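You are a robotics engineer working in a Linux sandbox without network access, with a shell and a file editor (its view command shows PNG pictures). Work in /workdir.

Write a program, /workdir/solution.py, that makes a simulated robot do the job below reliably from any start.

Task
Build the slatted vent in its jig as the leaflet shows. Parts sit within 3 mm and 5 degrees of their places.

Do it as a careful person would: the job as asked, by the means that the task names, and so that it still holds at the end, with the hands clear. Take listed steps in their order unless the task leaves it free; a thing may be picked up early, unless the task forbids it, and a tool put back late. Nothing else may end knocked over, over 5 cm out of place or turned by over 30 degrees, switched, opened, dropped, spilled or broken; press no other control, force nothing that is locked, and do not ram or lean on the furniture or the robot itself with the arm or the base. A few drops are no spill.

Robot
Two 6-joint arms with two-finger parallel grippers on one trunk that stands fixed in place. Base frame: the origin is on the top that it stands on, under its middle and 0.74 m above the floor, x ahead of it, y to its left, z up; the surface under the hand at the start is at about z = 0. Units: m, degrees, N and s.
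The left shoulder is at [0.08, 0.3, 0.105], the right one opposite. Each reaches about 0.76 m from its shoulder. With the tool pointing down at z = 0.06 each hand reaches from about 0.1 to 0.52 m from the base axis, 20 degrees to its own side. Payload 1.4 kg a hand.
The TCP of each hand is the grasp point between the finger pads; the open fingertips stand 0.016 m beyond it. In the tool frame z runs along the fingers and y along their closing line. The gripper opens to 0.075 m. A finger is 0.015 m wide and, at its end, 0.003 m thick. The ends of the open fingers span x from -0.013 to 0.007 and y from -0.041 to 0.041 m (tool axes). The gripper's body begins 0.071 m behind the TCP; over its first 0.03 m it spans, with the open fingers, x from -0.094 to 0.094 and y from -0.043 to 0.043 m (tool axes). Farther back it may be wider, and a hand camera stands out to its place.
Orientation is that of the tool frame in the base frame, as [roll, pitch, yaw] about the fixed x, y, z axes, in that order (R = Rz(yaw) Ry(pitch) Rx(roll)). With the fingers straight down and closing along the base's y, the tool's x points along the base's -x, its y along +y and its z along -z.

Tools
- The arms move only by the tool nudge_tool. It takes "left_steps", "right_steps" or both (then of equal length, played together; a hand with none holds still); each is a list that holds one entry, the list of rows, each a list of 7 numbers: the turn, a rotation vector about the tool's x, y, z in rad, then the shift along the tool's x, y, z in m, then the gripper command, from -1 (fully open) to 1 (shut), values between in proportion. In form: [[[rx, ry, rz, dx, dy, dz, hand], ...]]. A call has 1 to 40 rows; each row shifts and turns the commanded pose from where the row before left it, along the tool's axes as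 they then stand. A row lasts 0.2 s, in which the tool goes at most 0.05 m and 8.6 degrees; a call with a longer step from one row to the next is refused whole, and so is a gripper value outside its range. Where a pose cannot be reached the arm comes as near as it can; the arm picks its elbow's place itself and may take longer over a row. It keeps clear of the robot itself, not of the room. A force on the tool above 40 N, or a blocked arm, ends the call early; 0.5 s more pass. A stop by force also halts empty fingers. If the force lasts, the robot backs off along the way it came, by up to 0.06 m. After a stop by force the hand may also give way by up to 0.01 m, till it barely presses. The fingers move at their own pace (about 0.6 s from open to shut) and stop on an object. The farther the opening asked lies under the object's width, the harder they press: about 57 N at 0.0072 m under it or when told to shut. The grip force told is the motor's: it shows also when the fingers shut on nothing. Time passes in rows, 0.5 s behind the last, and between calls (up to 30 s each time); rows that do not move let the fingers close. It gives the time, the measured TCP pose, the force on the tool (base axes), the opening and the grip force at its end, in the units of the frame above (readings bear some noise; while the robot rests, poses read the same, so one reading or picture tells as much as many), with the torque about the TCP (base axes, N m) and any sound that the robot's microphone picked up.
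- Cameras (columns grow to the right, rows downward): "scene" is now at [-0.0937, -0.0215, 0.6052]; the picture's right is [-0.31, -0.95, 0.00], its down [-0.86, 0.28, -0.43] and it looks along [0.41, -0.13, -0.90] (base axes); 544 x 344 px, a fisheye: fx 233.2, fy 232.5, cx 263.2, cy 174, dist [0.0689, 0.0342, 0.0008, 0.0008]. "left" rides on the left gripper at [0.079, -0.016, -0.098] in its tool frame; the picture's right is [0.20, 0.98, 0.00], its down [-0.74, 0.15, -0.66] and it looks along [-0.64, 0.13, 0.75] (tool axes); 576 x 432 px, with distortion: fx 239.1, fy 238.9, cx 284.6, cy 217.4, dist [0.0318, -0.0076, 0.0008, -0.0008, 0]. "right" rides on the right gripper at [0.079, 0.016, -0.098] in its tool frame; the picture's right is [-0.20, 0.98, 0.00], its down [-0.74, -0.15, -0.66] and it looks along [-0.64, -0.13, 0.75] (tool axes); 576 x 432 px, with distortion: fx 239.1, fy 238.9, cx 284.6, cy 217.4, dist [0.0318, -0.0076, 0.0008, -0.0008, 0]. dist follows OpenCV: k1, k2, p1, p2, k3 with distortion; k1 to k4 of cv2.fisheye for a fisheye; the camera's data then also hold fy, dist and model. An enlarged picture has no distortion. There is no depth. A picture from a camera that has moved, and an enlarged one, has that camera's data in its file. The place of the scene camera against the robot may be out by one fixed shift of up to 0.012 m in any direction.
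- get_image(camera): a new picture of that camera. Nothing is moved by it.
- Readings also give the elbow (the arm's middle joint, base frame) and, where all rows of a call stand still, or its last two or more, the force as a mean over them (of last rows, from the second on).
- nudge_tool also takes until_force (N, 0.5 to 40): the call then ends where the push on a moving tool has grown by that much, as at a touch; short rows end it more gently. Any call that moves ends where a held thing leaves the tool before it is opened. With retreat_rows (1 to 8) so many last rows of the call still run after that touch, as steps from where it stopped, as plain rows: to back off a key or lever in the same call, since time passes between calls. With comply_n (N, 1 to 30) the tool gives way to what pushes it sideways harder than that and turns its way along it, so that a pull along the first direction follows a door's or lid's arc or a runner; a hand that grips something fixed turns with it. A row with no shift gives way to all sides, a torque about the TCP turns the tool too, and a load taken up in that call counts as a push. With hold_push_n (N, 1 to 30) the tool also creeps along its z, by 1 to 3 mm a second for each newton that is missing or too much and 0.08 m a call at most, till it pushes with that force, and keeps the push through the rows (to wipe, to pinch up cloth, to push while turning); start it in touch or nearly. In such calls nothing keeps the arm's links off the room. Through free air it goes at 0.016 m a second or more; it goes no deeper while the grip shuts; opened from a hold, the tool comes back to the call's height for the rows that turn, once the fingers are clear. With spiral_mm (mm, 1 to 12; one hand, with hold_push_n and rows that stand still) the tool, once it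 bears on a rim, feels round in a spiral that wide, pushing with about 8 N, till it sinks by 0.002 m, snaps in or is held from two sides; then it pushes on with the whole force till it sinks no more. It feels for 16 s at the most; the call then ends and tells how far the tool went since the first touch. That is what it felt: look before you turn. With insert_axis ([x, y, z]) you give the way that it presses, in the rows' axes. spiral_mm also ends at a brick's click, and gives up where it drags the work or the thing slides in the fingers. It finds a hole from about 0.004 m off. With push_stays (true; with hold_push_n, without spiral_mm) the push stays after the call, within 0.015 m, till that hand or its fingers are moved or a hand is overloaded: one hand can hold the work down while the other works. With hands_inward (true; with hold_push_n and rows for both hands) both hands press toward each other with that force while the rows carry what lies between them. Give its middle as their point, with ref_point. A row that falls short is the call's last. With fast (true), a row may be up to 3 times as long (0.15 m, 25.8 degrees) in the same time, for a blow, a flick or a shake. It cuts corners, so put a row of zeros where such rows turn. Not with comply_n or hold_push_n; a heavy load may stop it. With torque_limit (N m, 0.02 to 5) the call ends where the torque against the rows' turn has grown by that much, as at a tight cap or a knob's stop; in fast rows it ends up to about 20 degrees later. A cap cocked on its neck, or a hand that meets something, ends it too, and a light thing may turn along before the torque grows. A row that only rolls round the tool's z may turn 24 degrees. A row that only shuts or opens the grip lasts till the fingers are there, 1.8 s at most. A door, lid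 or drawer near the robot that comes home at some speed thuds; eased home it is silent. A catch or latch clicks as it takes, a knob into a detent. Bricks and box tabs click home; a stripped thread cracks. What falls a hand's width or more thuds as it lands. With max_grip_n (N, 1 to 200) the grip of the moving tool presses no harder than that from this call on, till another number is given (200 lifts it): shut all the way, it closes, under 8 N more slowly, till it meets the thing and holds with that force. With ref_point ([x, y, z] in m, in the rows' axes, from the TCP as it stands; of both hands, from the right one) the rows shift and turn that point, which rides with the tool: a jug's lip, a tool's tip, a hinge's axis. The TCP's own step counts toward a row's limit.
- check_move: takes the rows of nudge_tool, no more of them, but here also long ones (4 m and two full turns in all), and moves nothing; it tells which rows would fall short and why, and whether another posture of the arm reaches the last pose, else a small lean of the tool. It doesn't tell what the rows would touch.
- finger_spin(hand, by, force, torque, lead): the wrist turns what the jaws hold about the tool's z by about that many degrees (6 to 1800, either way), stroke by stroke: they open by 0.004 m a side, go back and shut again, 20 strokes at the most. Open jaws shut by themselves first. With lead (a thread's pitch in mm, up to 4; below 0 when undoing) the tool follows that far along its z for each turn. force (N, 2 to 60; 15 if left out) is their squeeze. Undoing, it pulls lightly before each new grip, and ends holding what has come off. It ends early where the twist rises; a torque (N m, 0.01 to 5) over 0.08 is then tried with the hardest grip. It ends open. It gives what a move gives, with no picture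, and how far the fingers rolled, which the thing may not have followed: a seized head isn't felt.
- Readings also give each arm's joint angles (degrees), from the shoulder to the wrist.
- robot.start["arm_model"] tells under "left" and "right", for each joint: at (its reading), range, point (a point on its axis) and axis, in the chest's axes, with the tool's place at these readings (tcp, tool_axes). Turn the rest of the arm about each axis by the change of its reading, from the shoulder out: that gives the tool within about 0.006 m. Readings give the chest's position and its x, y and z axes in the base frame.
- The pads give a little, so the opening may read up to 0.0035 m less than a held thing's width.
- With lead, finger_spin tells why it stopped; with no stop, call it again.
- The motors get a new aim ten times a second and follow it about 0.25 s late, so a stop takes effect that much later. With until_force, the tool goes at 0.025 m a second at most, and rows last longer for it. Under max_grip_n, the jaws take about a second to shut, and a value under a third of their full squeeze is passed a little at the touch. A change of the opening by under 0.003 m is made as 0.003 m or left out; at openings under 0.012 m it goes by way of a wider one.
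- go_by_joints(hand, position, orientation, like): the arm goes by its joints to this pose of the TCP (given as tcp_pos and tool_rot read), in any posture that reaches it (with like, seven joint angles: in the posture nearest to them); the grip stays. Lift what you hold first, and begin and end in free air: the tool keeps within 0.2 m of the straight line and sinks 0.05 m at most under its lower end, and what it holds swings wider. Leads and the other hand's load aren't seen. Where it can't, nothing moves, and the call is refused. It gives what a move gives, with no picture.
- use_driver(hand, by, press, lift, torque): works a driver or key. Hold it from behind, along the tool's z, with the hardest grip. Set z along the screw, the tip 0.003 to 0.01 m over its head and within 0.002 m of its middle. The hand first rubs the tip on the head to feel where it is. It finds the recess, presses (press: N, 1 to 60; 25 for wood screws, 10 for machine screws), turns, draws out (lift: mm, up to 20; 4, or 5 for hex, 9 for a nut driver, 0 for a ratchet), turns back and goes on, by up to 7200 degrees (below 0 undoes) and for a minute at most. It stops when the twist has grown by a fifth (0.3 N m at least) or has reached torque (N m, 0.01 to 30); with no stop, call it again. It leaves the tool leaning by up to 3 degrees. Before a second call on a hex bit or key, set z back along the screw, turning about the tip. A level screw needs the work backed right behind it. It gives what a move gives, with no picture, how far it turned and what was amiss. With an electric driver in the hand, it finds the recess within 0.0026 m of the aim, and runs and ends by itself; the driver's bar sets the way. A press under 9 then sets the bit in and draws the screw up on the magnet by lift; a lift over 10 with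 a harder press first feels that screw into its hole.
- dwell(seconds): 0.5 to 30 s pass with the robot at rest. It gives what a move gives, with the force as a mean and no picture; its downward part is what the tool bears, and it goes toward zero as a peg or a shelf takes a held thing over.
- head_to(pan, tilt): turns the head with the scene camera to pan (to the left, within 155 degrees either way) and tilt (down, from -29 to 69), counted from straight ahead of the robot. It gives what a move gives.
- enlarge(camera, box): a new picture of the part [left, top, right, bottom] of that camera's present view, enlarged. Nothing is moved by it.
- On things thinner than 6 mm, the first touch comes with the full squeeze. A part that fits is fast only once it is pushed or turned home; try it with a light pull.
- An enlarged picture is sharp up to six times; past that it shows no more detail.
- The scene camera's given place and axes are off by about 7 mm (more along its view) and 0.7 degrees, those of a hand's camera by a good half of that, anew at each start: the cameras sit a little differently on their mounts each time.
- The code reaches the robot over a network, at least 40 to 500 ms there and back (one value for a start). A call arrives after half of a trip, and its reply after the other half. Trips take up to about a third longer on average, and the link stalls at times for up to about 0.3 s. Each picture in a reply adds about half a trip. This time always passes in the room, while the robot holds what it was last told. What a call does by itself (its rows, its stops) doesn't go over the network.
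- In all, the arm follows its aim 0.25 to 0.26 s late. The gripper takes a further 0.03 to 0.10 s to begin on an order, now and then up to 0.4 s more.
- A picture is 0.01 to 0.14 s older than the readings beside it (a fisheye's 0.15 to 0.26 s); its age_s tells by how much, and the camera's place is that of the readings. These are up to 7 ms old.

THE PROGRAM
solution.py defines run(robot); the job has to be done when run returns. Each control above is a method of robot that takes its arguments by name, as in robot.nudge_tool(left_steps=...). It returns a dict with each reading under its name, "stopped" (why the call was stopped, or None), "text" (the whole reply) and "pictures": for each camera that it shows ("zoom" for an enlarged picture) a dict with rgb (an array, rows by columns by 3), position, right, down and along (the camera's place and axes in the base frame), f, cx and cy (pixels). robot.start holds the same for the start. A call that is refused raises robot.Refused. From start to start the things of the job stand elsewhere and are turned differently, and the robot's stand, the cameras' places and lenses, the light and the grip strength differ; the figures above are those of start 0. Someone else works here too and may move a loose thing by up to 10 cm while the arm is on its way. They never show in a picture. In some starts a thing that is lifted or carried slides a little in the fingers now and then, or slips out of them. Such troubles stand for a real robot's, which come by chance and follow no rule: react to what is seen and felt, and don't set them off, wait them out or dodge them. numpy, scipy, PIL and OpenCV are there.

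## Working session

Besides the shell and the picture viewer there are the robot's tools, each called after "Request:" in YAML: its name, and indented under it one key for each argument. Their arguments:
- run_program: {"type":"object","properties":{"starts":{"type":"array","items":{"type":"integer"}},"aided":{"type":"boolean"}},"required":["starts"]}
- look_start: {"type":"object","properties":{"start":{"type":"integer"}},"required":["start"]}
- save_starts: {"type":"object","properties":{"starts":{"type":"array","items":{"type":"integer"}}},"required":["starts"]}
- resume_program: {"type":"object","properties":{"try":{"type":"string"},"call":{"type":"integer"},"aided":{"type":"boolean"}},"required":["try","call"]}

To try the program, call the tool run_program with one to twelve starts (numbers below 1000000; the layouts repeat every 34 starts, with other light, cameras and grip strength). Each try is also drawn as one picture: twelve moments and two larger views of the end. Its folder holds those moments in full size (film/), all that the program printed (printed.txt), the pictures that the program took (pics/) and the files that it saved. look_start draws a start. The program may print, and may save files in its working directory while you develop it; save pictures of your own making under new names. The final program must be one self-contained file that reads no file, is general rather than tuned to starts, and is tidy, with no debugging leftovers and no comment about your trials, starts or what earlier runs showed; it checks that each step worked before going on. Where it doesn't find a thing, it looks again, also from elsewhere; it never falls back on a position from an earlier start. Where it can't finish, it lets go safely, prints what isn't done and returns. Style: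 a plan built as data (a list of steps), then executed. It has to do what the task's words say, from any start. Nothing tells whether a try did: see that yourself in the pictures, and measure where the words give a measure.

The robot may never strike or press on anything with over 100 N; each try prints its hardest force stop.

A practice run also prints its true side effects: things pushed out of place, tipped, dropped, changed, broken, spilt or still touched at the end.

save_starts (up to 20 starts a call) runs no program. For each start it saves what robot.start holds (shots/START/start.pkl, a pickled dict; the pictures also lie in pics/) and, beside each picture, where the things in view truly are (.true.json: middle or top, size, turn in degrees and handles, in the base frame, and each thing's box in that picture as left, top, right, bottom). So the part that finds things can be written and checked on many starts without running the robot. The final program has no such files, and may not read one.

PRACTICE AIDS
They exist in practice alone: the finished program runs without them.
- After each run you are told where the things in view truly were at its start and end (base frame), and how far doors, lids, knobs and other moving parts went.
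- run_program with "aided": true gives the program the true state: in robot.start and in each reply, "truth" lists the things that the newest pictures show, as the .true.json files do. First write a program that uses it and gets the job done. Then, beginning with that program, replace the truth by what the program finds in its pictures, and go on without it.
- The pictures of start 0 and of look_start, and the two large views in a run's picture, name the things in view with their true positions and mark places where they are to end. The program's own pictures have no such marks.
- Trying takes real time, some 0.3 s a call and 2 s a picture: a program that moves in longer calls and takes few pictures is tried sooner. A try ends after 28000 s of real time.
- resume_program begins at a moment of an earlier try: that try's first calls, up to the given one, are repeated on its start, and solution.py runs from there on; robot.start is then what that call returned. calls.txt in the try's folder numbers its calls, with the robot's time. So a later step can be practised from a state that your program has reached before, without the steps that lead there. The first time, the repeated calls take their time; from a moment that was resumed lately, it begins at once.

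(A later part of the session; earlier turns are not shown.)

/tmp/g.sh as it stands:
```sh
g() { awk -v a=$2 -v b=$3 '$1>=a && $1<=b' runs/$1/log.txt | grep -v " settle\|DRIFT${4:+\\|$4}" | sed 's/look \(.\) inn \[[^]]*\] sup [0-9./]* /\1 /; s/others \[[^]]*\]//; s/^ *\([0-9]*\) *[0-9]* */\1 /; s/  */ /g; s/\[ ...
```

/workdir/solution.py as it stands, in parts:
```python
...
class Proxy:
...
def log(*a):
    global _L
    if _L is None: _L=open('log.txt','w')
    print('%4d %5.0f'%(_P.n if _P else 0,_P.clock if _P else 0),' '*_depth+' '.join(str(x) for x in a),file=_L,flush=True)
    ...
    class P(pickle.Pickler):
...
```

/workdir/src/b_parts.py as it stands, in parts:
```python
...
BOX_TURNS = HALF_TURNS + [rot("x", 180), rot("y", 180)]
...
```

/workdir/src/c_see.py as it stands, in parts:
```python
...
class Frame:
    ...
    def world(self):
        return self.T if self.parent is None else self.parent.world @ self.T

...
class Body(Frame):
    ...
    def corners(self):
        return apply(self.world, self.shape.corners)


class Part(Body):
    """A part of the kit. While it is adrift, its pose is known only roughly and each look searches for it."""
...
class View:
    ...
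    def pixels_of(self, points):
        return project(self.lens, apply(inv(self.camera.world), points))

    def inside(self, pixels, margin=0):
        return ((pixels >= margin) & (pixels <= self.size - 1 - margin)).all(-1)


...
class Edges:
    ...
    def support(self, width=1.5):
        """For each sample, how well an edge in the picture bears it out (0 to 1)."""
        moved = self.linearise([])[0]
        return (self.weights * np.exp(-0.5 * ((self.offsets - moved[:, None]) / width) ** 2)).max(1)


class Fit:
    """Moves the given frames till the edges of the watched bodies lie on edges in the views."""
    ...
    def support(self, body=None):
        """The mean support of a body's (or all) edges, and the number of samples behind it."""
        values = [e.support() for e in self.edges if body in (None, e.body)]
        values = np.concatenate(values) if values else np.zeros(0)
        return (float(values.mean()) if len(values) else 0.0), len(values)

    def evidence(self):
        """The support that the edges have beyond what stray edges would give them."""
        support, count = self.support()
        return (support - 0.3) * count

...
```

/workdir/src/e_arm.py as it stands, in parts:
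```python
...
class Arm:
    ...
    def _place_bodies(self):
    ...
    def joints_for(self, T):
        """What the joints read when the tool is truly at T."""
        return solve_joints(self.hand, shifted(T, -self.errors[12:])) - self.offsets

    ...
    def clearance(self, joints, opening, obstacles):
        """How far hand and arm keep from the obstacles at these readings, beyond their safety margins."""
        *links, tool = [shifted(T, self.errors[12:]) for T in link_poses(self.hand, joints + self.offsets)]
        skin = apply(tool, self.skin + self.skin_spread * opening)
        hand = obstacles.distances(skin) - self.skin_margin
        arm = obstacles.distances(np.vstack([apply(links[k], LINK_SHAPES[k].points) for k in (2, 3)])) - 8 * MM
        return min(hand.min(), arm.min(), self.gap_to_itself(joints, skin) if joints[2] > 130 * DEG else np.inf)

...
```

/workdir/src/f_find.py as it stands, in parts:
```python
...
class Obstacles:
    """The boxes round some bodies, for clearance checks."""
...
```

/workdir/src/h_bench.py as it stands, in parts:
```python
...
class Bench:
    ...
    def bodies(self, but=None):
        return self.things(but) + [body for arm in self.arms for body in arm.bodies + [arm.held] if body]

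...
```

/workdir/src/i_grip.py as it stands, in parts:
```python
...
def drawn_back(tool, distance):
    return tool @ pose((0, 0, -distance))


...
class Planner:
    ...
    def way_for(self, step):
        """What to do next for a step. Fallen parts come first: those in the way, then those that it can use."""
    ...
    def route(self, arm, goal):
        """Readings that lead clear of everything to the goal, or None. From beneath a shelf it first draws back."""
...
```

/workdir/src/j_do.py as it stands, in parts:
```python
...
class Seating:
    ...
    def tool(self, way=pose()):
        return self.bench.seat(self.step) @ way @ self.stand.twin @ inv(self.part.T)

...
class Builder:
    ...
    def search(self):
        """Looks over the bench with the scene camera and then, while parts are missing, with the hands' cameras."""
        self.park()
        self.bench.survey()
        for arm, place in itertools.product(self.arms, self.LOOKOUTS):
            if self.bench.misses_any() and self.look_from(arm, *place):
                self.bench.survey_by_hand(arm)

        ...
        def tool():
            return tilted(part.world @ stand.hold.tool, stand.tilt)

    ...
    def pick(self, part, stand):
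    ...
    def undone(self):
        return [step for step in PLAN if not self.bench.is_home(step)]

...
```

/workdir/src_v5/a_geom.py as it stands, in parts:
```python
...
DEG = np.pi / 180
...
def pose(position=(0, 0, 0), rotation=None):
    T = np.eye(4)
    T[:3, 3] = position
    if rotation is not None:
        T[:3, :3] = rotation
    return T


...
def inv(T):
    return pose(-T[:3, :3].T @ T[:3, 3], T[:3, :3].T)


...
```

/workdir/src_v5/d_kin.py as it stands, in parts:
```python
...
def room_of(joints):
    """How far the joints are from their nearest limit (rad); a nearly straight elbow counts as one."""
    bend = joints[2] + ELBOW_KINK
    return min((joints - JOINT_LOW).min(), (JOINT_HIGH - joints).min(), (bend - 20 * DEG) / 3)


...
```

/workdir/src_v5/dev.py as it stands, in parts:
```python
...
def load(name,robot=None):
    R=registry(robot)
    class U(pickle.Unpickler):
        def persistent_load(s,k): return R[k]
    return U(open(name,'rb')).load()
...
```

```bash
cd /workdir; for f in runs/0{18,19,20,21,22,23,24,25}*/log.txt; do awk -v f=$f '/==== STEP/{st=$5" "$6" "$7} /PICK|INSERT|SET_DOWN|HAND_OVER|ENTER/{act=$3} /STOPPED.*left the tool|SETBACK.*slipped/{print f, $1, st, act, $3,$6,$7; want=1} /SURVEY/&&want{sub(/.*jig \[[^]]*\]/,""); print "      ->",substr($0,1,150); want=0}' $f; done | sed 's/runs.//; s/.log.txt//'
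```

```text
018_start6 40 near jamb real INSERT STOPPED row 11
      -> 
019_start3 99 far jamb real PICK STOPPED row 6
      ->  []
021_start11 42 near jamb real PICK STOPPED row 8
      ->  []
021_start11 626 near long facing PICK STOPPED row 8
      ->  []
021_start13 44 near jamb real PICK STOPPED row 6
      ->  []
021_start13 107 far jamb real INSERT STOPPED row 9
      ->  []
022_start38 760 right short facing PICK STOPPED row 11
      ->  []
022_start39 718 near long facing PICK STOPPED row 6
      ->  []
022_start39 743 near long facing PICK STOPPED row 7
      ->  []
024_start35 718 left short facing INSERT STOPPED row 7
      ->  []
024_start71 646 near long facing PICK STOPPED row 9
      ->  []
025_start20 569 far long facing PICK STOPPED row 5
      ->  []
025_start25 47 near jamb real ENTER STOPPED row 5
      ->  [('near jamb', [199.0, 3.0, 20.0], [-0.0, 0.91, -0.42], '')]
025_start28 711 far long facing PICK STOPPED row 8
      ->  []
025_start30 44 near jamb real PICK STOPPED row 10
      ->  [('near jamb', [293.0, 235.0, 9.0], [0.0, -1.0, 0.0], '')]
```

```bash
cd /workdir; source /tmp/g.sh; W=200 g 025_start25 30 260 " go \| follow\| lower\| opening\| part \| held " | head -80; ./ev 025 | sed 's/ [0-9]*:DRIFT//g; s/ \[[a-zA-Z0-9 ]*@[0-9]*\]//g' | cut -c1-600
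```

```text
30 look r inn [-2.0 5.8 1.5| 1.29 0.72 2.06] sup 0.66/1410
32 look r inn [1.1 0.1 0.1| 0.25 0.02 0.05] sup 0.61/981
32 ==== STEP near jamb real 139s
32 PICK near jamb at [366. 220. 23.] up [0. -0. 1.] right cost 3.8 z [-0.77 0. -0.64] tip [20. 0. 3.] tilt 0 open 38 short 0
44 INSERT [243. 9. 35.] right cost 3.3 z [-0.77 0. -0.64] tip [20. 0. 3.] tilt 0 open 28 short 0
46 ENTER
47 RECOVER
55 presence -51.2
55 SEARCH
59 SURVEY missing {} jig [312.12 8.97] [('near jamb', [199.0, 3.0, 20.0], [-0.0, 0.91, -0.42], '')]
59 planned in 5s
59 PICK near jamb at [199. 12. 20.] up [-0. 0.91 -0.42] right cost 3.2 z [-0. -1. -0.] tip [-30. -7. -0.] tilt -8 open 66 short 0
70 HAND_OVER [260. 0. 200.] left cost 0.0 z [0. 0. -1.] tip [0. 0. -1.] tilt 0 open 40 short 0
72 SLID [0.2 -4.2 -0.7|-0.94 0.35 -1.29]
72 SETBACK the left arm has no clear way
72 RECOVER
74 SET_DOWN [155. 9. 9.] right cost 0.0 z [0.01 -1. 0. ] tip [-29. -4. -0.] tilt 0 open 59 short 0
76 ENTER
93 wiggle 0.7 F[1. -1. 1.]
96 PUSH_HOME
101 WITHDRAW
106 SEARCH
110 SURVEY missing {} jig [312.12 8.97] []
110 PICK near jamb at [154. 9. 9.] up [-0. 1. 0.] right cost 1.9 z [-0. -1. -0.] tip [-60. -7. -0.] tilt 0 open 66 short 0
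123 HAND_OVER [260. 0. 200.] left cost 0.0 z [0. 0. -1.] tip [0. 0. -1.] tilt 0 open 40 short 0
125 SETBACK the left arm has no clear way
125 RECOVER
127 SET_DOWN [155. 9. 9.] right cost 0.2 z [-0. -1. -0.] tip [-61. -6. -0.] tilt 0 open 57 short 2
129 ENTER
133 SLID [-0.3 2.6 -0.4| 0.67 0.14 2.06]
136 SLID [-0.3 2.5 -0.3| 0.40 0.12 2.03]
139 SLID [-0.3 2.6 -0.3| 0.44 0.14 2.05]
142 SLID [-0.4 2.6 -0.3| 0.43 0.15 2.05]
145 SLID [-0.3 2.6 -0.3| 0.41 0.15 2.08]
148 SLID [-0.4 2.5 -0.4| 0.46 0.15 2.04]
151 SLID [-0.4 2.6 -0.4| 0.45 0.16 2.06]
151 PUSH_HOME
154 SLID [-0.4 2.7 -0.3| 0.22 0.18 2.13]
156 WITHDRAW
161 SEARCH
165 SURVEY missing {} jig [312.12 8.97] []
165 PICK near jamb at [155. 8. 9.] up [-0. 1. 0.] right cost 2.1 z [-0. -1. -0.] tip [-30. -7. -0.] tilt 0 open 66 short 0
176 LOW [('near jamb', 0.03, 281)]
176 SETBACK the near jamb is not where it was
176 RECOVER
179 WITHDRAW
184 presence -61.1
184 SEARCH
188 SURVEY missing {} jig [312.12 8.97] [('near jamb', [92.0, 27.0, 9.0], [0.0, 1.0, 0.0], '')]
188 planned in 6s
188 PICK near jamb at [92. 36. 9.] up [0. 1. 0.] right cost 3.3 z [-0.5 -0.87 -0. ] tip [-60. -4. -0.] tilt 0 open 66 short 0
203 HAND_OVER [260. 0. 200.] left cost 0.0 z [0. 0. -1.] tip [0. 0. -1.] tilt 0 open 40 short 0
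221 WITHDRAW
223 INSERT [243. 9. 35.] left cost 0.0 z [0. 0. -1.] tip [-1. 0. 4.] tilt 0 open 29 short 0
226 SLID [-0.9 0.2 -4.9| 0.22 0.22 -0.20]
226 ENTER
237 PUSH_HOME
242 WITHDRAW
245 presence 124.7
245 SEATED near jamb out 1.1 [0.0 0.3 0.6| 0.18 -0.33 0.08]
245 ==== STEP far jamb real 589s
245 PICK far jamb at [364. 279. 23.] up [0. 0. 1.] left cost 0.5 z [0.17 0. -0.98] tip [0. 0. -0.] tilt 0 open 38 short 0
247 LOW [('end board', 0.37, 44)]
257 INSERT [381. 9. 35.] left cost 0.5 z [0.17 0. -0.98] tip [0. 0. -0.] tilt 0 open 28 short 0
259 SLID [-0.2 0.2 -4.0| 0.48 -0.12 -0.03]
259 ENTER
025_start20 720 1255 END real 1689s [far long F@560 569:the left arm was stopped (stopped in row 5 (left hand): the  slid2/0] [right short F@652 e1 f9 w1 652:PUSH slid0/3 slid0/2]
025_start21 674 1093 END real 1459s [far left D@400 e1 f10 w4 slid4/0]
025_start22 719 1346 END real 1791s [left short F@597 e2 f6 w0 613:SET_DOWN]
025_start23 699 1105 END real 1492s [far jamb@61 slid5/1] [slat 6@342 e1 f4 w2] [far long F@581 slid18/1 slid19/2]
025_start24 767 1189 END real 1704s [slat 6@373 e2 f6 w2] [near right D@518 out2.1] [right short F@719 slid0/2]
025_start25 893 1691 END real 2044s [near jamb@32 e4 f18 w1 47:the right arm was stopped (stopped in row 5 (right hand): th 70:HAND_OVER slid4/2 72:the left arm has no clear way 74:SET_DOWN 123:HAND_OVER 125:the left arm has no clear way 127:SET_DOWN slid3/2] [far jamb@245 slid4/0] [left B@290 slid6/1] [slat 6@530 slid0/2] [right short F@847 e1 f4 w2]
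025_start26 796 1589 END real 1840s [right B@167 e2 f6 w0 187:SET_DOWN]
025_start27 746 1177 END real 1615s [near jamb@33 e2 f6 w2] [right B@172 e2 f7 w0 184:SET_DOWN] [slat 6@396 slid2/2 out15.3 441:PUSH] [near long F@601 slid3/0 slid3/0] [far long F@635 slid2/0]
025_start28 859 1294 END real 1838s [far jamb@75 slid5/2 slid3/0] [right B@148 e2 f6 w0 160:SET_DOWN] [slat 5@356 e1 f4 w2] [near left D@436 e2 f4 w3] [far left D@505 e2 f4 w2] [far long F@702 711:the left arm was stopped (stopped in row 8 (left hand): the ]
025_start29 831 1264 END real 1831s [near jamb@33 e2 f6 w3] [slat 6@397 e1 f4 w2] [near left D@442 slid2/2 slid3/3] [near right D@533 e1 f10 w4 slid3/1] [near long F@652 657:the long facing is not where it was]
025_start30 400 874 END real 1425s [near jamb@32 e5 f21 w8 44:the left arm was stopped (stopped in row 10 (left hand): the 56:no hand can bring the near jamb to its place 96:missing {'near jamb': 1} 116:a part has been moved 126:missing {'near jamb': 1} 130:no hand can bring the near jamb to its place 149:missing {'near jamb': 1}]
025_start31 741 1214 END real 1638s [right B@123 slid6/3] [slat 4@259 e2 f6 w2] [slat 5@307 slid1/2] [far long F@561 slid2/1] [left short F@605 e3 f9 w1]
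```

```bash
cd /workdir; cat /tmp/v.py; cat /tmp/q1.py; cat /tmp/sv.py; ls runs/025_start30/ov | tr '\n' ' '
```

```text
# v.py out-size run call view x0 y0 x1 y1 ...
exec(open('/workdir/src/dev.py').read())
def crop(run,call,box_,W=500):
    f=run_pics(run)[pic_index(run,call)]; im=cv2.imread(f)
    if box_: im=im[box_[1]:box_[3],box_[0]:box_[2]]
    s=W/max(im.shape[:2]); im=cv2.resize(im,None,fx=s,fy=s,interpolation=cv2.INTER_CUBIC); out=np.zeros((W,W,3),np.uint8); out[:im.shape[0],:im.shape[1]]=im
    cv2.putText(out,str(call),(4,14),0,0.5,(0,255,255),1); return out
if __name__=='__main__':
    run=sys.argv[1]; ims=[]
    for a in sys.argv[2:]:
        v=[int(x) for x in a.split(',')]; ims.append(crop(run,v[0],v[1:]))
    while len(ims)%3 and len(ims)>3: ims.append(ims[0]*0)
    cv2.imwrite('/workdir/pics/m.png',np.vstack([np.hstack(ims[i:i+3]) for i in range(0,len(ims),3)]))
exec(open('/workdir/src/dev.py').read())
B=load(sys.argv[1]); b=B.bench; P=B.planner; step=B.undone()[0]; print(step.name)
for p in b.loose: print(p.name,(p.world[:3,3]*1e3).round(),p.world[2,:3].round(2),p.is_adrift)
for n,p in b.seated.items(): print(n,((inv(b.jig.T)@p.world)[:3,3]*1e3).round(1),round(p.stand_out*1e3,1))
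for a in b.arms: print(a.hand,a.errors[:6]/DEG,a.errors[6:12]/DEG,a.errors[12:]*1e3)
part=[p for p in b.loose if p.kind is step.kind][0]; obs=P.obstacles(); oth=P.obstacles(without=part)
for h in holds(step.kind)[:14]:
  for a in b.arms:
    t=P.stand_at(a,step.kind,part.world,h,obs,9); g=P.stand_in_seat(a,step,h,oth,9)
    tool=b.seat(step)@h.tool
    print(a.hand,round(h.cost,1),'take',t and round(t.cost,1),'give',g and round(g.cost,1),[ (round(room_of(a.joints_for(b.seat(step)@tw@h.tool))/DEG,1), round(a.clearance(a.joints_for(b.seat(step)@tw@h.tool),.046,oth)*1e3,1)) for tw in h.twins])
# sv.py run call: all survey views with the known parts
exec(open('/workdir/src/dev.py').read())
B,views=load(f'/workdir/runs/{sys.argv[1]}/survey_{sys.argv[2]}.pkl'); ims=[]
for v in views[::-1]:
    im=np.clip(v.rgb,0,255).astype(np.uint8)[:,:,::-1].copy()
    for p in B.loose:
        if p.parent is None: wire(im,v,p.shape,p.world,(0,255,255) if p.is_adrift else (255,255,0))
    ims.append(cv2.resize(im,(int(im.shape[1]*700/im.shape[0]),700)))
cv2.imwrite('pics/m2.png',np.hstack(ims))
for p in B.loose:
    if p.parent is None: print(p.name,(p.world[:3,3]*1e3).round(),p.world[2,:3].round(2))
0025_0.jpg 0027_0.jpg 0030_0.jpg 0032_0.jpg 0035_0.jpg 0037_0.jpg 0039_0.jpg 0041_0.jpg 0043_0.jpg 0099_0.jpg 0102_0.jpg 0104_0.jpg 0106_0.jpg 0108_0.jpg 0110_0.jpg 0112_0.jpg 0114_0.jpg 0116_0.jpg 0129_0.jpg 0152_0.jpg 0167_0.jpg 0170_0.jpg 0172_0.jpg 0174_0.jpg 0176_0.jpg 0178_0.jpg 0180_0.jpg 0182_0.jpg 0205_0.jpg 0208_0.jpg 0210_0.jpg 0212_0.jpg 0214_0.jpg 0216_0.jpg 0218_0.jpg 0220_0.jpg 0222_0.jpg 0224_0.jpg 0226_0.jpg 0228_0.jpg 0230_0.jpg 0232_0.jpg 0234_0.jpg 0236_0.jpg 0238_0.jpg 0240_0.jpg 0245_0.jpg 0248_0.jpg 0252_0.jpg 0252_1.jpg 0255_0.jpg 0255_1.jpg 0258_0.jpg 0258_1.jpg 0262_0.jpg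 0262_1.jpg 0266_0.jpg 0266_1.jpg 0270_0.jpg 0270_1.jpg 0275_0.jpg 0275_1.jpg 0278_0.jpg 0278_1.jpg 0281_0.jpg 0281_1.jpg 0284_0.jpg 0284_1.jpg 0287_0.jpg 0287_1.jpg 0290_0.jpg 0290_1.jpg 0294_0.jpg 0294_1.jpg 0298_0.jpg 0298_1.jpg 0302_0.jpg 0302_1.jpg 0307_0.jpg 0307_1.jpg 0310_0.jpg 0310_1.jpg 0313_0.jpg 0313_1.jpg 0317_0.jpg 0317_1.jpg 0321_0.jpg 0321_1.jpg 0325_0.jpg 0325_1.jpg 0330_0.jpg 0330_1.jpg 0333_0.jpg 0333_1.jpg 0336_0.jpg 0336_1.jpg 0339_0.jpg 0339_1.jpg 0342_0.jpg 0342_1.jpg 0345_0.jpg 0345_1.jpg 0349_0.jpg 0349_1.jpg 0353_0.jpg 0353_1.jpg 0357_0.jpg 0357_1.jpg 0362_0.jpg 0366_0.jpg 0366_1.jpg 0369_0.jpg 0369_1.jpg 0372_0.jpg 0372_1.jpg 0375_0.jpg 0375_1.jpg 0378_0.jpg 0378_1.jpg 0381_0.jpg 0381_1.jpg 0384_0.jpg 0384_1.jpg 0387_0.jpg 0387_1.jpg 0391_0.jpg 
```

```bash
cd /workdir; cat > /tmp/o.py <<'E'
import sys,cv2,numpy as np
run=sys.argv[1]; ims=[]
for a in sys.argv[2:]:
    c,_,v=a.partition('_'); im=cv2.imread(f'/workdir/runs/{run}/ov/{int(c):04d}_{v or 0}.jpg')
    s=min(520/im.shape[1],390/im.shape[0]); im=cv2.resize(im,None,fx=s,fy=s,interpolation=cv2.INTER_AREA); o=np.zeros((390,520,3),np.uint8); o[:im.shape[0],:im.shape[1]]=im; ims.append(o)
while len(ims)%3 and len(ims)>3: ims.append(ims[0]*0)
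cv2.imwrite('/workdir/pics/m.png',np.vstack([np.hstack(ims[i:i+3]) for i in range(0,len(ims),3)]))
E
python3 /tmp/o.py 025_start30 99 208 214 216 218 226 230 240 252_1; python3 /tmp/sv.py 025_start30 56 | head -3; cat src/dev.py | head -70
```

```text
far jamb [349. 275.  23.] [0. 0. 1.]
end board [433. 177.  23.] [ 0. -0.  1.]
end board [435.  57.  23.] [-0.  0.  1.]
import glob,pickle,json,sys,time,os
for f in sorted(glob.glob('/workdir/src/[a-z]_*.py')):
    exec(compile(open(f).read(),f,'exec'),globals())
sys.path.insert(0,'/workdir/src')
from mont import mont
np.set_printoptions(precision=2,suppress=True,linewidth=200)
def draw(fit,view,scale=1,label=''):
    im=np.clip(view.rgb,0,255).astype(np.uint8)[:,:,::-1].copy()
    if scale!=1: im=cv2.resize(im,None,fx=scale,fy=scale,interpolation=cv2.INTER_CUBIC)
    for e in fit.edges:
        if e.view is not view: continue
        px=project(view.lens,apply(inv(view.camera.world)@e.body.world,e.points)); s=e.support()
        for p,q in zip(px,s):
            cv2.circle(im,tuple(np.rint(((p+0.5)*scale-0.5)*16).astype(int)),16,(0,255,0) if q>0.3 else (0,0,255),-1,cv2.LINE_AA,4)
    cv2.putText(im,label,(5,15),0,0.5,(0,255,255),1)
    return im
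def s6(d): return '[%6.2f %6.2f %6.2f | %5.2f %5.2f %5.2f]'%(*(d[:3]*1e3),*(d[3:]/DEG))
def rectify(view,T,xs,ys,ppm=8):
    X,Y=np.meshgrid(np.arange(xs[0],xs[1],1/ppm),np.arange(ys[1],ys[0],-1/ppm))
    P=np.stack([X,Y,0*X],-1)*MM
    px=project(view.lens,apply(inv(view.camera.world)@T,P))
    im=(np.clip(sample(view.rgb,px),0,255)*view.inside(px)[...,None]).astype(np.uint8)[:,:,::-1].copy()
    for x in range(int(np.ceil(xs[0])),int(xs[1])):
        u=int((x-xs[0])*ppm); cv2.line(im,(u,0),(u,10 if x%5==0 else 4),(255,255,255),1)
        if x%10==0: cv2.putText(im,str(x),(u-10,24),0,0.4,(255,255,255),1)
    for y in range(int(np.ceil(ys[0])),int(ys[1])):
        v=int((ys[1]-y)*ppm); cv2.line(im,(0,v),(10 if y%5==0 else 4,v),(255,255,255),1)
        if y%10==0: cv2.putText(im,str(y),(12,v+4),0,0.4,(255,255,255),1)
    return im
from PIL import Image
def picture(png):
    d=json.load(open(png[:-4]+'.json')); d={k:(np.array(v) if isinstance(v,list) else v) for k,v in d.items()}
    d['rgb']=np.array(Image.open(png).convert('RGB')); return d
def run_pics(run):
    return [f for f in sorted(glob.glob(glob.glob(f'/workdir/runs/{run}')[0]+'/pics/*.png'),key=lambda f:int(os.path.basename(f).split('_')[0])) if not os.path.basename(f).startswith('000')]
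class Replay:
    """serves a run's pictures in order from the k-th on"""
    def __init__(s,run,k=0): s.files=run_pics(run); s.k=k; s.start=None
    def _next(s):
        f=s.files[s.k]; s.k+=1; return {'pictures':{os.path.basename(f)[:-4].split('_')[1]:picture(f)}}
    def get_image(s,**k): return s._next()
    def enlarge(s,**k): return s._next()
    def head_to(s,**k): pass
    def dwell(s,**k): pass
def registry(robot):
    g=globals(); R={k:v for k,v in g.items() if isinstance(v,(type,Shape,Kind,Holder))}
    for k in KIT: R['shape '+k.name]=k.shape
    for h in (RACK,BLOCK): R['shape '+h.name]=h.shape
    for nm,L in (('SH',SHELVES),('ST',STAND),('LK',LINK_SHAPES),('FL',FINGERS['left']),('FR',FINGERS['right'])):
        for i,v in enumerate(L): R[nm+str(i)]=v
    R['robot']=robot; R['Refused']=RuntimeError; return R
def load(name,robot=None):
    R=registry(robot)
    class U(pickle.Unpickler):
        def persistent_load(s,k): return R[k]
    return U(open(name,'rb')).load()
def pic_index(run,call):
    """index in run_pics of the picture of that call"""
    n=[int(l.split()[0]) for l in open(glob.glob(f'/workdir/runs/{run}')[0]+'/calls.txt') if l.split()[-1] in('get_image','enlarge')]
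    return n.index(call)
def wire(im,view,shape,T,col=(0,255,255),scale=1):
    for s in shape.solids:
        for a,b,*_ in s.edges:
            p=view.pixels_of(apply(T,np.array([a,b])))
            cv2.line(im,*[tuple(np.rint(((q+.5)*scale-.5)*16).astype(int).tolist()) for q in p],col,1,cv2.LINE_AA,4)
```

View /workdir/pics/m.png

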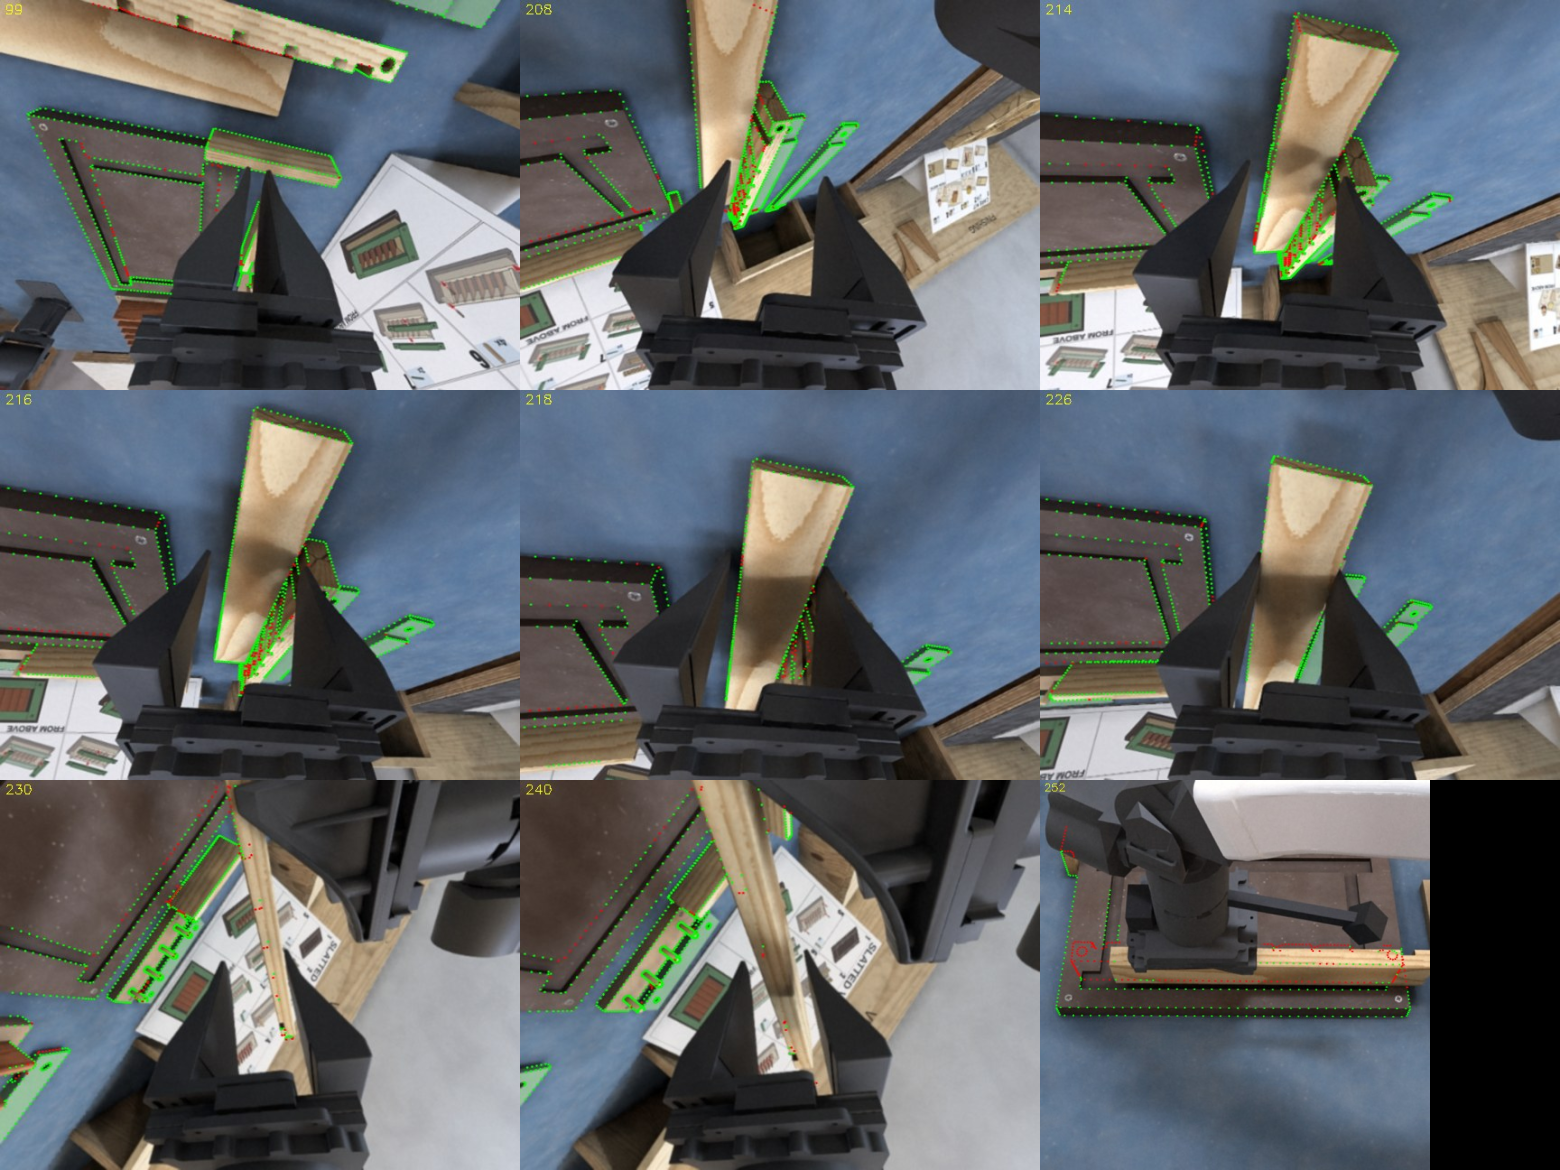

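```bash
cd /workdir; python3 /tmp/o.py 025_start30 226 228 245 248 362 366_1; cp pics/m.png pics/m3.png;  python3 /tmp/o.py 025_start25 70 72 125 205 207 217; ls runs/025_start25/state_* | tr '\n' ' '; ls runs/025_start30/state_* | tr '\n' ' '; source /tmp/g.sh; W=200 g 025_start25 59 74;  W=200 g 025_start25 203 226; W=200 g 025_start30 222 246
```

```text
runs/025_start25/state_110.pkl runs/025_start25/state_165.pkl runs/025_start25/state_188.pkl runs/025_start25/state_223.pkl runs/025_start25/state_245.pkl runs/025_start25/state_290.pkl runs/025_start25/state_32.pkl runs/025_start25/state_322.pkl runs/025_start25/state_368.pkl runs/025_start25/state_404.pkl runs/025_start25/state_435.pkl runs/025_start25/state_466.pkl runs/025_start25/state_500.pkl runs/025_start25/state_530.pkl runs/025_start25/state_567.pkl runs/025_start25/state_59.pkl runs/025_start25/state_611.pkl runs/025_start25/state_657.pkl runs/025_start25/state_696.pkl runs/025_start25/state_729.pkl runs/025_start25/state_774.pkl runs/025_start25/state_801.pkl runs/025_start25/state_847.pkl runs/025_start30/state_100.pkl runs/025_start30/state_130.pkl runs/025_start30/state_141.pkl runs/025_start30/state_153.pkl runs/025_start30/state_168.pkl runs/025_start30/state_194.pkl runs/025_start30/state_206.pkl runs/025_start30/state_245.pkl runs/025_start30/state_32.pkl runs/025_start30/state_56.pkl runs/025_start30/state_64.pkl runs/025_start30/state_72.pkl runs/025_start30/state_80.pkl runs/025_start30/state_88.pkl 59 SURVEY missing {} jig [312.12 8.97] [('near jamb', [199.0, 3.0, 20.0], [-0.0, 0.91, -0.42], '')]
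59 planned in 5s
59 PICK near jamb at [199. 12. 20.] up [-0. 0.91 -0.42] right cost 3.2 z [-0. -1. -0.] tip [-30. -7. -0.] tilt -8 open 66 short 0
61 go r 
62 r part 0.55/262 [-6.7 -66.2 23.0|12.54 0.38 -1.27] 
63 go r 
64 r part 0.57/247 [10.4 -28.3 15.6| 7.91 2.50 5.82] 
65 lower 35.4 mm, short 0.1 F[0. -2. 3.]
66 r part 0.58/280 [-0.4 0.5 1.8| 9.33 -0.15 0.34] 
67 opening 0.0 -> 47.4 F[-1. -4. 1.]
68 r held 0.43/255 [-1.0 0.9 0.8| 0.90 -0.37 0.58] seat [-42.8 3.0 -15.4|-0.14 -112.12 -0.07] 
69 follow  F[1. 1. -1.]
70 r held 0.45/255 [-1.0 0.9 0.8| 0.98 -0.35 0.56] seat [-42.3 2.5 53.9|-0.32 -111.92 0.25] 
70 HAND_OVER [260. 0. 200.] left cost 0.0 z [0. 0. -1.] tip [0. 0. -1.] tilt 0 open 40 short 0
71 go r 
72 SLID [0.2 -4.2 -0.7|-0.94 0.35 -1.29]
72 r held 0.41/247 [-29.3 0.4 2.3|-0.18 126.88 126.37] 
72 SETBACK the left arm has no clear way
72 RECOVER
73 opening 40.0 -> 40.0 F[-1. 0. -1.]
74 SET_DOWN [155. 9. 9.] right cost 0.0 z [0.01 -1. 0. ] tip [-29. -4. -0.] tilt 0 open 59 short 0
203 r held 0.53/206 [0.2 0.1 0.3| 0.23 -0.04 -0.42] seat [-62.8 22.5 70.5|-0.65 0.98 1.57] 
203 HAND_OVER [260. 0. 200.] left cost 0.0 z [0. 0. -1.] tip [0. 0. -1.] tilt 0 open 40 short 0
204 go r 
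205 r held 0.45/192 [-50.3 0.4 32.4|-29.23 -110.88 -110.52] 
207 go l 
208 l part 0.61/104 [-0.3 8.0 -53.5| 1.84 0.78 0.33] 
209 follow  F[2. -2. 1.]
210 l part 0.59/108 [1.1 0.2 -38.6| 2.36 0.14 0.10] 
211 follow  F[-0. 1. -1.]
212 l part 0.61/107 [2.9 -3.6 -42.3|-2.63 0.12 0.01] 
213 follow  F[0. -2. 0.]
214 l part 0.60/90 [1.8 2.9 -16.9| 0.68 -0.15 0.19] 
215 follow  F[1. -4. 2.]
216 l part 0.58/65 [1.0 -1.1 0.2| 0.26 -0.07 -0.09] 
217 follow  F[-1. 0. 1.]
218 l part 0.54/79 [1.1 -4.6 -5.5|-0.94 0.17 -0.05] 
219 opening 0.0 -> 17.7 F[-1. 1. 2.]
221 opening 65.6 -> 65.6 F[0. -1. -0.]
221 WITHDRAW
222 follow  F[-0. 0. -0.]
223 l held 0.61/65 [1.1 -0.2 -5.4|-0.22 0.08 0.20] 
223 INSERT [243. 9. 35.] left cost 0.0 z [0. 0. -1.] tip [-1. 0. 4.] tilt 0 open 29 short 0
224 go r 
225 go l 
226 SLID [-0.9 0.2 -4.9| 0.22 0.22 -0.20]
226 l held 0.58/94 [-0.9 -0.2 -5.0|-0.11 0.21 -0.19] seat [4.7 -2.2 39.6|-1.25 -6.67 0.34] 
226 ENTER
222 l part 0.73/145 [5.0 -21.0 -1.1| 5.90 0.88 15.79] 
222 LOW [('far jamb', 0.34, 65)]
223 opening 0.0 -> 46.7 F[-1. -0. 6.]
224 l held 0.74/95 [5.3 -21.9 -0.9| 0.26 -0.33 15.89] 
225 follow  F[-1. 2. -2.]
226 l held 0.81/87 [5.6 -21.3 0.3|-0.03 0.34 15.84] 
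226 HAND_OVER [340. 0. 170.] right cost 0.0 z [-0. 0. -1.] tip [0. 0. -1.] tilt 0 open 40 short 0
227 go l 
228 l held 0.39/74 [-88.3 0.3 2.8|-89.93 0.80 0.41] 
229 go r 
230 r part 0.39/46 [-10.2 -12.3 -58.2| 0.09 0.63 -0.78] 
231 follow  F[1. -0. 1.]
232 r part 0.35/47 [-7.1 -9.8 -37.8| 0.05 -0.59 1.27] 
233 follow  F[-1. 1. -2.]
234 r part 0.38/49 [-8.3 0.3 -40.3| 2.87 -0.34 0.24] 
235 follow  F[1. 1. -1.]
236 r part 0.39/33 [-7.8 -2.0 -13.9| 0.41 1.25 -0.91] 
237 follow  F[1. 1. -0.]
238 r part 0.38/33 [-9.4 -5.0 1.6| 0.16 1.42 -0.01] 
239 follow  F[1. 1. -2.]
240 r part 0.37/35 [-8.0 -2.4 0.5| 1.15 -0.77 -0.22] 
241 opening 0.0 -> 18.1 F[1. -1. 0.]
243 opening 65.4 -> 65.5 F[2. -1. 1.]
243 WITHDRAW
244 follow  F[-2. -0. -2.]
245 r held 0.14/33 [-8.5 -0.3 0.0|-0.01 -0.62 -0.03] 
245 INSERT [232. 6. 35.] right cost 0.0 z [-0.01 0. -1. ] tip [8. 0. -1.] tilt 0 open 28 short 0
246 go l [ WARN:0@0.024] global loadsave.cpp:275 findDecoder imread_('/workdir/runs/025_start25/ov/0207_0.jpg'): can't open/read file: check file path/integrity
Traceback (most recent call last):
  File "/tmp/o.py", line 5, in <module>
    s=min(520/im.shape[1],390/im.shape[0]); im=cv2.resize(im,None,fx=s,fy=s,interpolation=cv2.INTER_AREA); o=np.zeros((390,520,3),np.uint8); o[:im.shape[0],:im.shape[1]]=im; ims.append(o)
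              ^^^^^^^^
AttributeError: 'NoneType' object has no attribute 'shape'
```

View /workdir/pics/m3.png

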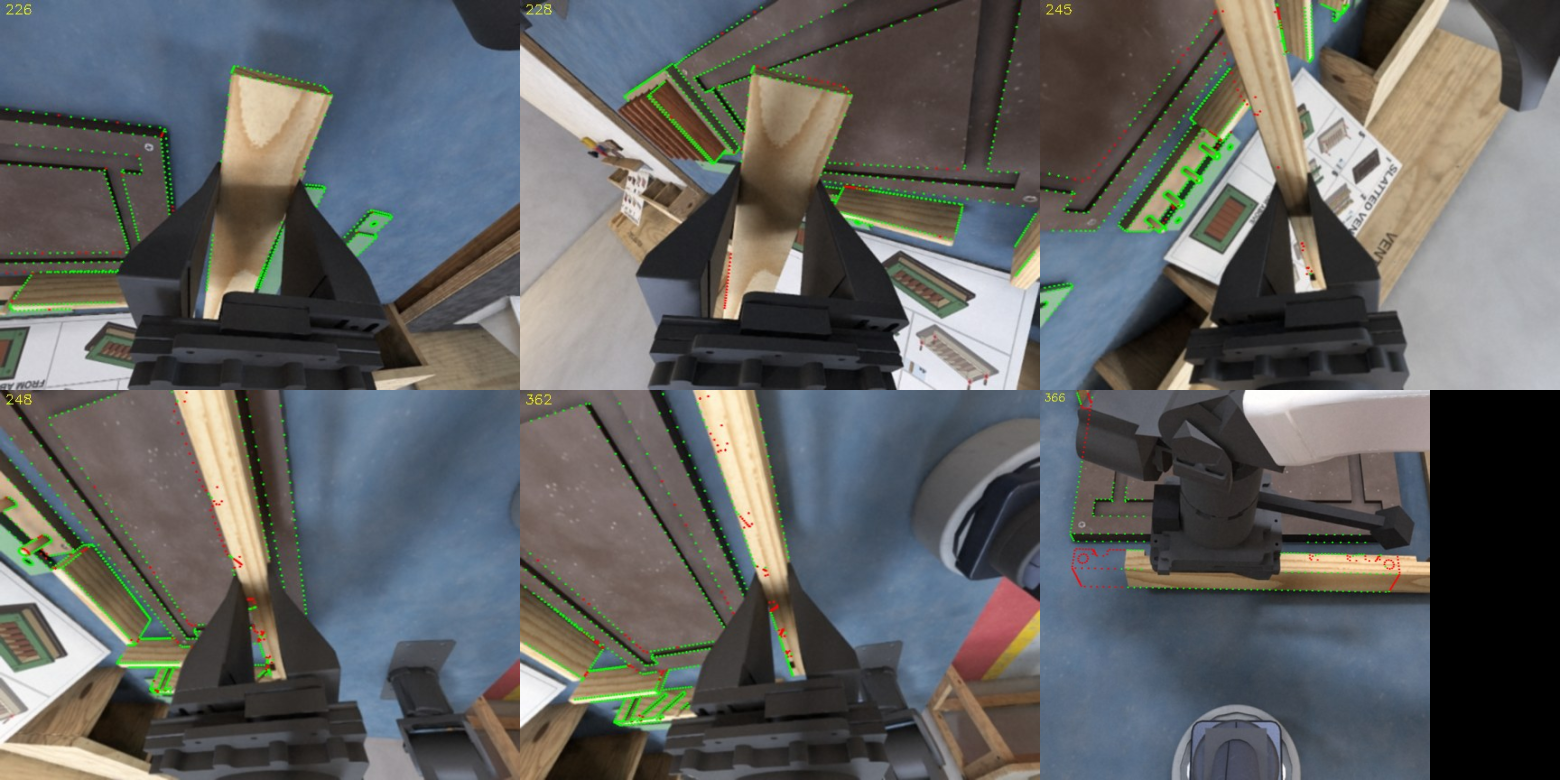

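```bash
cd /workdir; cat > /tmp/r1.py <<'E'
exec(open('/workdir/src/dev.py').read())
B=load(sys.argv[1]); b=B.bench; P=B.planner; step=B.undone()[0]
way=P.way_for(step); pick,ho=way.legs
giver=ho.giver; arm=ho.stand.arm; part=pick.part
def put(a,j): a.joints=j; a._place_bodies()
for a in b.arms: put(a,a.parked.copy())
b.loose.remove(part); part.parent=giver.tool; part.T=inv(pick.stand.hold.tool); giver.held=part
giver.opening=0.046
put(giver,giver.joints_for(ho.place@inv(part.T)))
for f,s in zip(giver.fingers,(-1,1)): f.T=pose((0,s*0.023,0))
hold=ho.stand.twin@ho.stand.hold.tool
print('giver',giver.hand,giver.joints/DEG,'z',giver.tool.T[:3,2],giver.tool.T[:3,3]); print('part',part.world)
other=[body for body in giver.bodies+[giver.held]]
for back in (0.06,0.08,0.1,0.12,0.15):
    T=drawn_back(part.world@hold,back); goal=arm.joints_for(T)
    print(back,goal/DEG,T[:3,3],T[:3,2],room_of(goal)/DEG,[(o.name,round(arm.clearance(goal,0.04,Obstacles([o]))*1e3)) for o in other], P.route(arm,goal) is not None)
goal=arm.joints_for(drawn_back(part.world@hold,0.06))
for j in np.linspace(arm.joints,goal,25): print(j/DEG,[(o.name,round(arm.clearance(j,0.04,Obstacles([o]))*1e3)) for o in other if arm.clearance(j,0.04,Obstacles([o]))<0.015])
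E
python3 /tmp/r1.py runs/025_start25/state_59.pkl
```

```text
giver right [ 41.94   1.08  88.29  54.43 -24.64   9.2 ] z [ 0.13  0.65 -0.75] [0.28 0.01 0.22]
part [[-0.75 -0.12 -0.65  0.26]
 [-0.43 -0.65  0.62 -0.  ]
 [-0.5   0.75  0.43  0.2 ]
 [ 0.    0.    0.    1.  ]]
0.06 [-81.83 -36.11 140.07  21.19 -33.01 103.91] [0.21 0.05 0.23] [ 0.65 -0.62 -0.43] 14.085304611117433 [('finger', 20), ('finger', 20), ('link', 20), ('link', 20), ('link', 20), ('link', 20), ('hand', 20), ('hand', 20), ('near jamb', 20)] False
0.08 [-85.69 -39.37 138.89  27.08 -36.28 101.39] [0.2  0.06 0.24] [ 0.65 -0.62 -0.43] 16.605274388285014 [('finger', 20), ('finger', 20), ('link', 20), ('link', 20), ('link', 20), ('link', 20), ('hand', 20), ('hand', 20), ('near jamb', 20)] True
0.1 [-90.24 -41.97 137.21  33.42 -40.06  98.14] [0.18 0.07 0.25] [ 0.65 -0.62 -0.43] 19.86101614033464 [('finger', 20), ('finger', 20), ('link', 20), ('link', 20), ('link', 20), ('link', 20), ('hand', 20), ('hand', 20), ('near jamb', 20)] True
0.12 [-95.59 -43.76 134.97  40.4  -44.37  93.8 ] [0.17 0.08 0.26] [ 0.65 -0.62 -0.43] 24.19584848154098 [('finger', 20), ('finger', 20), ('link', 20), ('link', 20), ('link', 20), ('link', 20), ('hand', 20), ('hand', 20), ('near jamb', 20)] True
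0.15 [-105.35  -44.4   130.35   53.08  -51.7    83.97] [0.15 0.1  0.27] [ 0.65 -0.62 -0.43] 32.19766294522232 [('finger', 20), ('finger', 20), ('link', 20), ('link', 20), ('link', 20), ('link', 20), ('hand', 20), ('hand', 20), ('near jamb', 20)] True
[115.  12.  92.  62.   0.   0.] []
[106.8   10.    94.    60.3   -1.38   4.33] []
[98.6   7.99 96.01 58.6  -2.75  8.66] []
[90.4   5.99 98.01 56.9  -4.13 12.99] []
[ 82.2    3.98 100.01  55.2   -5.5   17.32] []
[ 73.99   1.98 102.02  53.5   -6.88  21.65] []
[ 65.79  -0.03 104.02  51.8   -8.25  25.98] []
[ 57.59  -2.03 106.02  50.1   -9.63  30.31] []
[ 49.39  -4.04 108.02  48.4  -11.    34.64] []
[ 41.19  -6.04 110.03  46.7  -12.38  38.97] []
[ 32.99  -8.05 112.03  45.   -13.75  43.3 ] []
[ 24.79 -10.05 114.03  43.3  -15.13  47.63] []
[ 16.59 -12.06 116.04  41.59 -16.5   51.96] []
[  8.38 -14.06 118.04  39.89 -17.88  56.29] []
[  0.18 -16.07 120.04  38.19 -19.26  60.62] []
[ -8.02 -18.07 122.05  36.49 -20.63  64.95] []
[-16.22 -20.08 124.05  34.79 -22.01  69.28] []
[-24.42 -22.08 126.05  33.09 -23.38  73.61] []
[-32.62 -24.09 128.05  31.39 -24.76  77.94] []
[-40.82 -26.09 130.06  29.69 -26.13  82.27] [('finger', 14)]
[-49.02 -28.09 132.06  27.99 -27.51  86.6 ] [('finger', 7)]
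[-57.22 -30.1  134.06  26.29 -28.88  90.93] [('finger', 13)]
[-65.43 -32.1  136.07  24.59 -30.26  95.26] [('finger', 6)]
[-73.63 -34.11 138.07  22.89 -31.63  99.58] [('finger', -4)]
[-81.83 -36.11 140.07  21.19 -33.01 103.91] []
```

```bash
cd /workdir; cat > /tmp/r2.py <<'E'
exec(open('/workdir/src/dev.py').read())
for n in (56,64,72,88,100,130,168,194,206):
    B=load(f'runs/025_start30/state_{n}.pkl'); b=B.bench
    for p in b.loose:
        if p.name=='near jamb': print(n,(p.world[:3,3]*1e3).round(),'top',p.world[:3,2].round(2),'housings',p.world[:3,1].round(2))
B,views=load('runs/025_start30/survey_56.pkl'); p=[p for p in B.loose if p.name=='near jamb'][0]; others=B.bodies(but=p)
for flip in BOX_TURNS:
    r=Part(p.kind,p.T@flip,None,p.cov); f=Fit(views,[r],others+[r],[r]).run((4,)); print(r.world[:3,2].round(1),r.world[:3,1].round(1),f.support(),f.evidence())
E
python3 /tmp/r2.py; python3 - <<'E'
import re,glob,collections,numpy as np
S=collections.defaultdict(list)
for f in glob.glob('/workdir/runs/02[2345]*/log.txt'):
    kind=None
    for l in open(f):
        m=re.search(r'PICK (\w+ ?\w*) at',l)
        if m: kind=m.group(1)
        m=re.search(r'held ([\d.]+)/(\d+)',l)
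        if m and '025_start30' not in f: S[kind].append((float(m.group(1)),int(m.group(2)),f.split('/')[-2],l.split()[0]))
for k,v in S.items():
    a=np.array([x[0] for x in v]); print(k,len(v),np.percentile(a,[0,0.5,2,10,50]).round(2),sorted(v)[:5])
E
```

```text
56 [282. 242.   9.] top [-0.02 -1.    0.  ] housings [-0. -0. -1.]
64 [282. 242.   9.] top [-0.02 -1.    0.  ] housings [-0. -0. -1.]
72 [282. 242.   9.] top [-0.02 -1.    0.  ] housings [-0. -0. -1.]
88 [213. 243.   9.] top [-0.02 -1.    0.  ] housings [-0. -0. -1.]
100 [278. 243.  30.] top [ 0.07 -0.73 -0.68] housings [ 0.06  0.68 -0.73]
130 [284. 241.   9.] top [0.02 1.   0.  ] housings [ 0.  0. -1.]
168 [278. 244.  32.] top [-0.01 -0.75 -0.67] housings [ 0.01  0.67 -0.75]
194 [282. 242.   9.] top [-0.02 -1.   -0.01] housings [-0.    0.01 -1.  ]
206 [279. 243.  30.] top [-0.01 -0.75 -0.66] housings [ 0.02  0.66 -0.75]
[-0. -1. -0.] [ 0.  0. -1.] (0.6721166206482936, 564) 209.8737740456376
[-0. -1. -0.] [-0. -0.  1.] (0.3786211882552787, 1092) 85.85433757476433
[0. 1. 0.] [-0. -0.  1.] (0.3825433958549134, 1026) 84.68952414714119
[0. 1. 0.] [ 0.  0. -1.] (0.7087705944397328, 448) 183.1292263090003
near jamb 1516 [0.41 0.48 0.52 0.56 0.6 ] [(0.41, 247, '025_start25', '72'), (0.43, 255, '025_start25', '68'), (0.45, 192, '025_start25', '205'), (0.45, 255, '025_start25', '70'), (0.46, 209, '025_start25', '125')]
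far jamb 301 [0.38 0.42 0.48 0.54 0.59] [(0.38, 123, '025_start27', '121'), (0.4, 122, '025_start27', '119'), (0.44, 141, '025_start20', '87'), (0.45, 149, '025_start29', '110'), (0.46, 122, '025_start27', '117')]
end board 646 [0.   0.   0.37 0.43 0.52] [(0.0, 0, '024_start51', '210'), (0.0, 0, '024_start52', '177'), (0.0, 0, '024_start53', '171'), (0.0, 0, '025_start24', '185'), (0.0, 0, '025_start25', '363')]
slat 1546 [0.19 0.22 0.25 0.43 0.57] [(0.19, 89, '022_start42', '313'), (0.19, 136, '025_start26', '315'), (0.2, 81, '024_start47', '325'), (0.2, 83, '022_start42', '341'), (0.2, 85, '024_start46', '312')]
dowel 1357 [0.02 0.09 0.15 0.3  0.48] [(0.02, 3, '022_start35', '465'), (0.03, 3, '025_start23', '438'), (0.04, 3, '022_start39', '601'), (0.06, 4, '024_start52', '466'), (0.08, 4, '024_start47', '445')]
long facing 627 [0.32 0.42 0.52 0.63 0.71] [(0.32, 40, '025_start27', '647'), (0.36, 46, '025_start20', '591'), (0.37, 45, '025_start29', '720'), (0.42, 49, '022_start38', '662'), (0.42, 51, '024_start52', '638')]
short facing 799 [0.5  0.61 0.64 0.68 0.76] [(0.5, 80, '024_start35', '744'), (0.56, 120, '024_start47', '752'), (0.57, 73, '022_start40', '673'), (0.61, 78, '022_start44', '582'), (0.61, 113, '022_start44', '608')]
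```

```bash
cd /workdir; cat > /tmp/r3.py <<'E'
exec(open('/workdir/src/dev.py').read())
ims=[]
for run,n in (('025_start30',56),('025_start25',110)):
    B,views=load(f'runs/{run}/survey_{n}.pkl'); p=[p for p in B.loose if p.name=='near jamb'][0]
    v=max(views,key=lambda v:v.inside(v.pixels_of(p.corners())).sum()); px=v.pixels_of(p.corners()); lo=np.maximum(px.min(0)-30,0).astype(int); hi=(px.max(0)+30).astype(int)
    im=np.clip(v.rgb,0,255).astype(np.uint8)[lo[1]:hi[1],lo[0]:hi[0],::-1]; print(im.shape,v.rgb.shape)
    s=700/max(im.shape); im=cv2.resize(im,None,fx=s,fy=s,interpolation=cv2.INTER_CUBIC); o=np.zeros((700,700,3),np.uint8); o[:im.shape[0],:im.shape[1]]=im; ims.append(o)
cv2.imwrite('pics/m.png',np.hstack(ims))
E
python3 /tmp/r3.py; grep -l HAND_OVER runs/*/log.txt | while read f; do echo $(dirname $f) $(ls $(dirname $f)/lk 2>/dev/null | wc -l) $(grep -B12 HAND_OVER $f | grep -o "PICK [a-z]* [a-z]*" | tr '\n' ';'); done; df -h /workdir | tail -1
```

```text
(366, 194, 3) (544, 544, 3)
(129, 363, 3) (544, 544, 3)
runs/019_start10 166
runs/019_start3 132 PICK far jamb;
runs/021_start10 348 PICK end board;
runs/021_start11 548 PICK slat at;
runs/021_start13 1126
runs/021_start2 560 PICK slat at;
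runs/021_start3 536
runs/021_start4 1896
runs/021_start5 704
runs/021_start8 582 PICK end board;
runs/025_start25 600 PICK near jamb;
runs/025_start30 176
/dev/vda        252G   38G   44G  46% /
```

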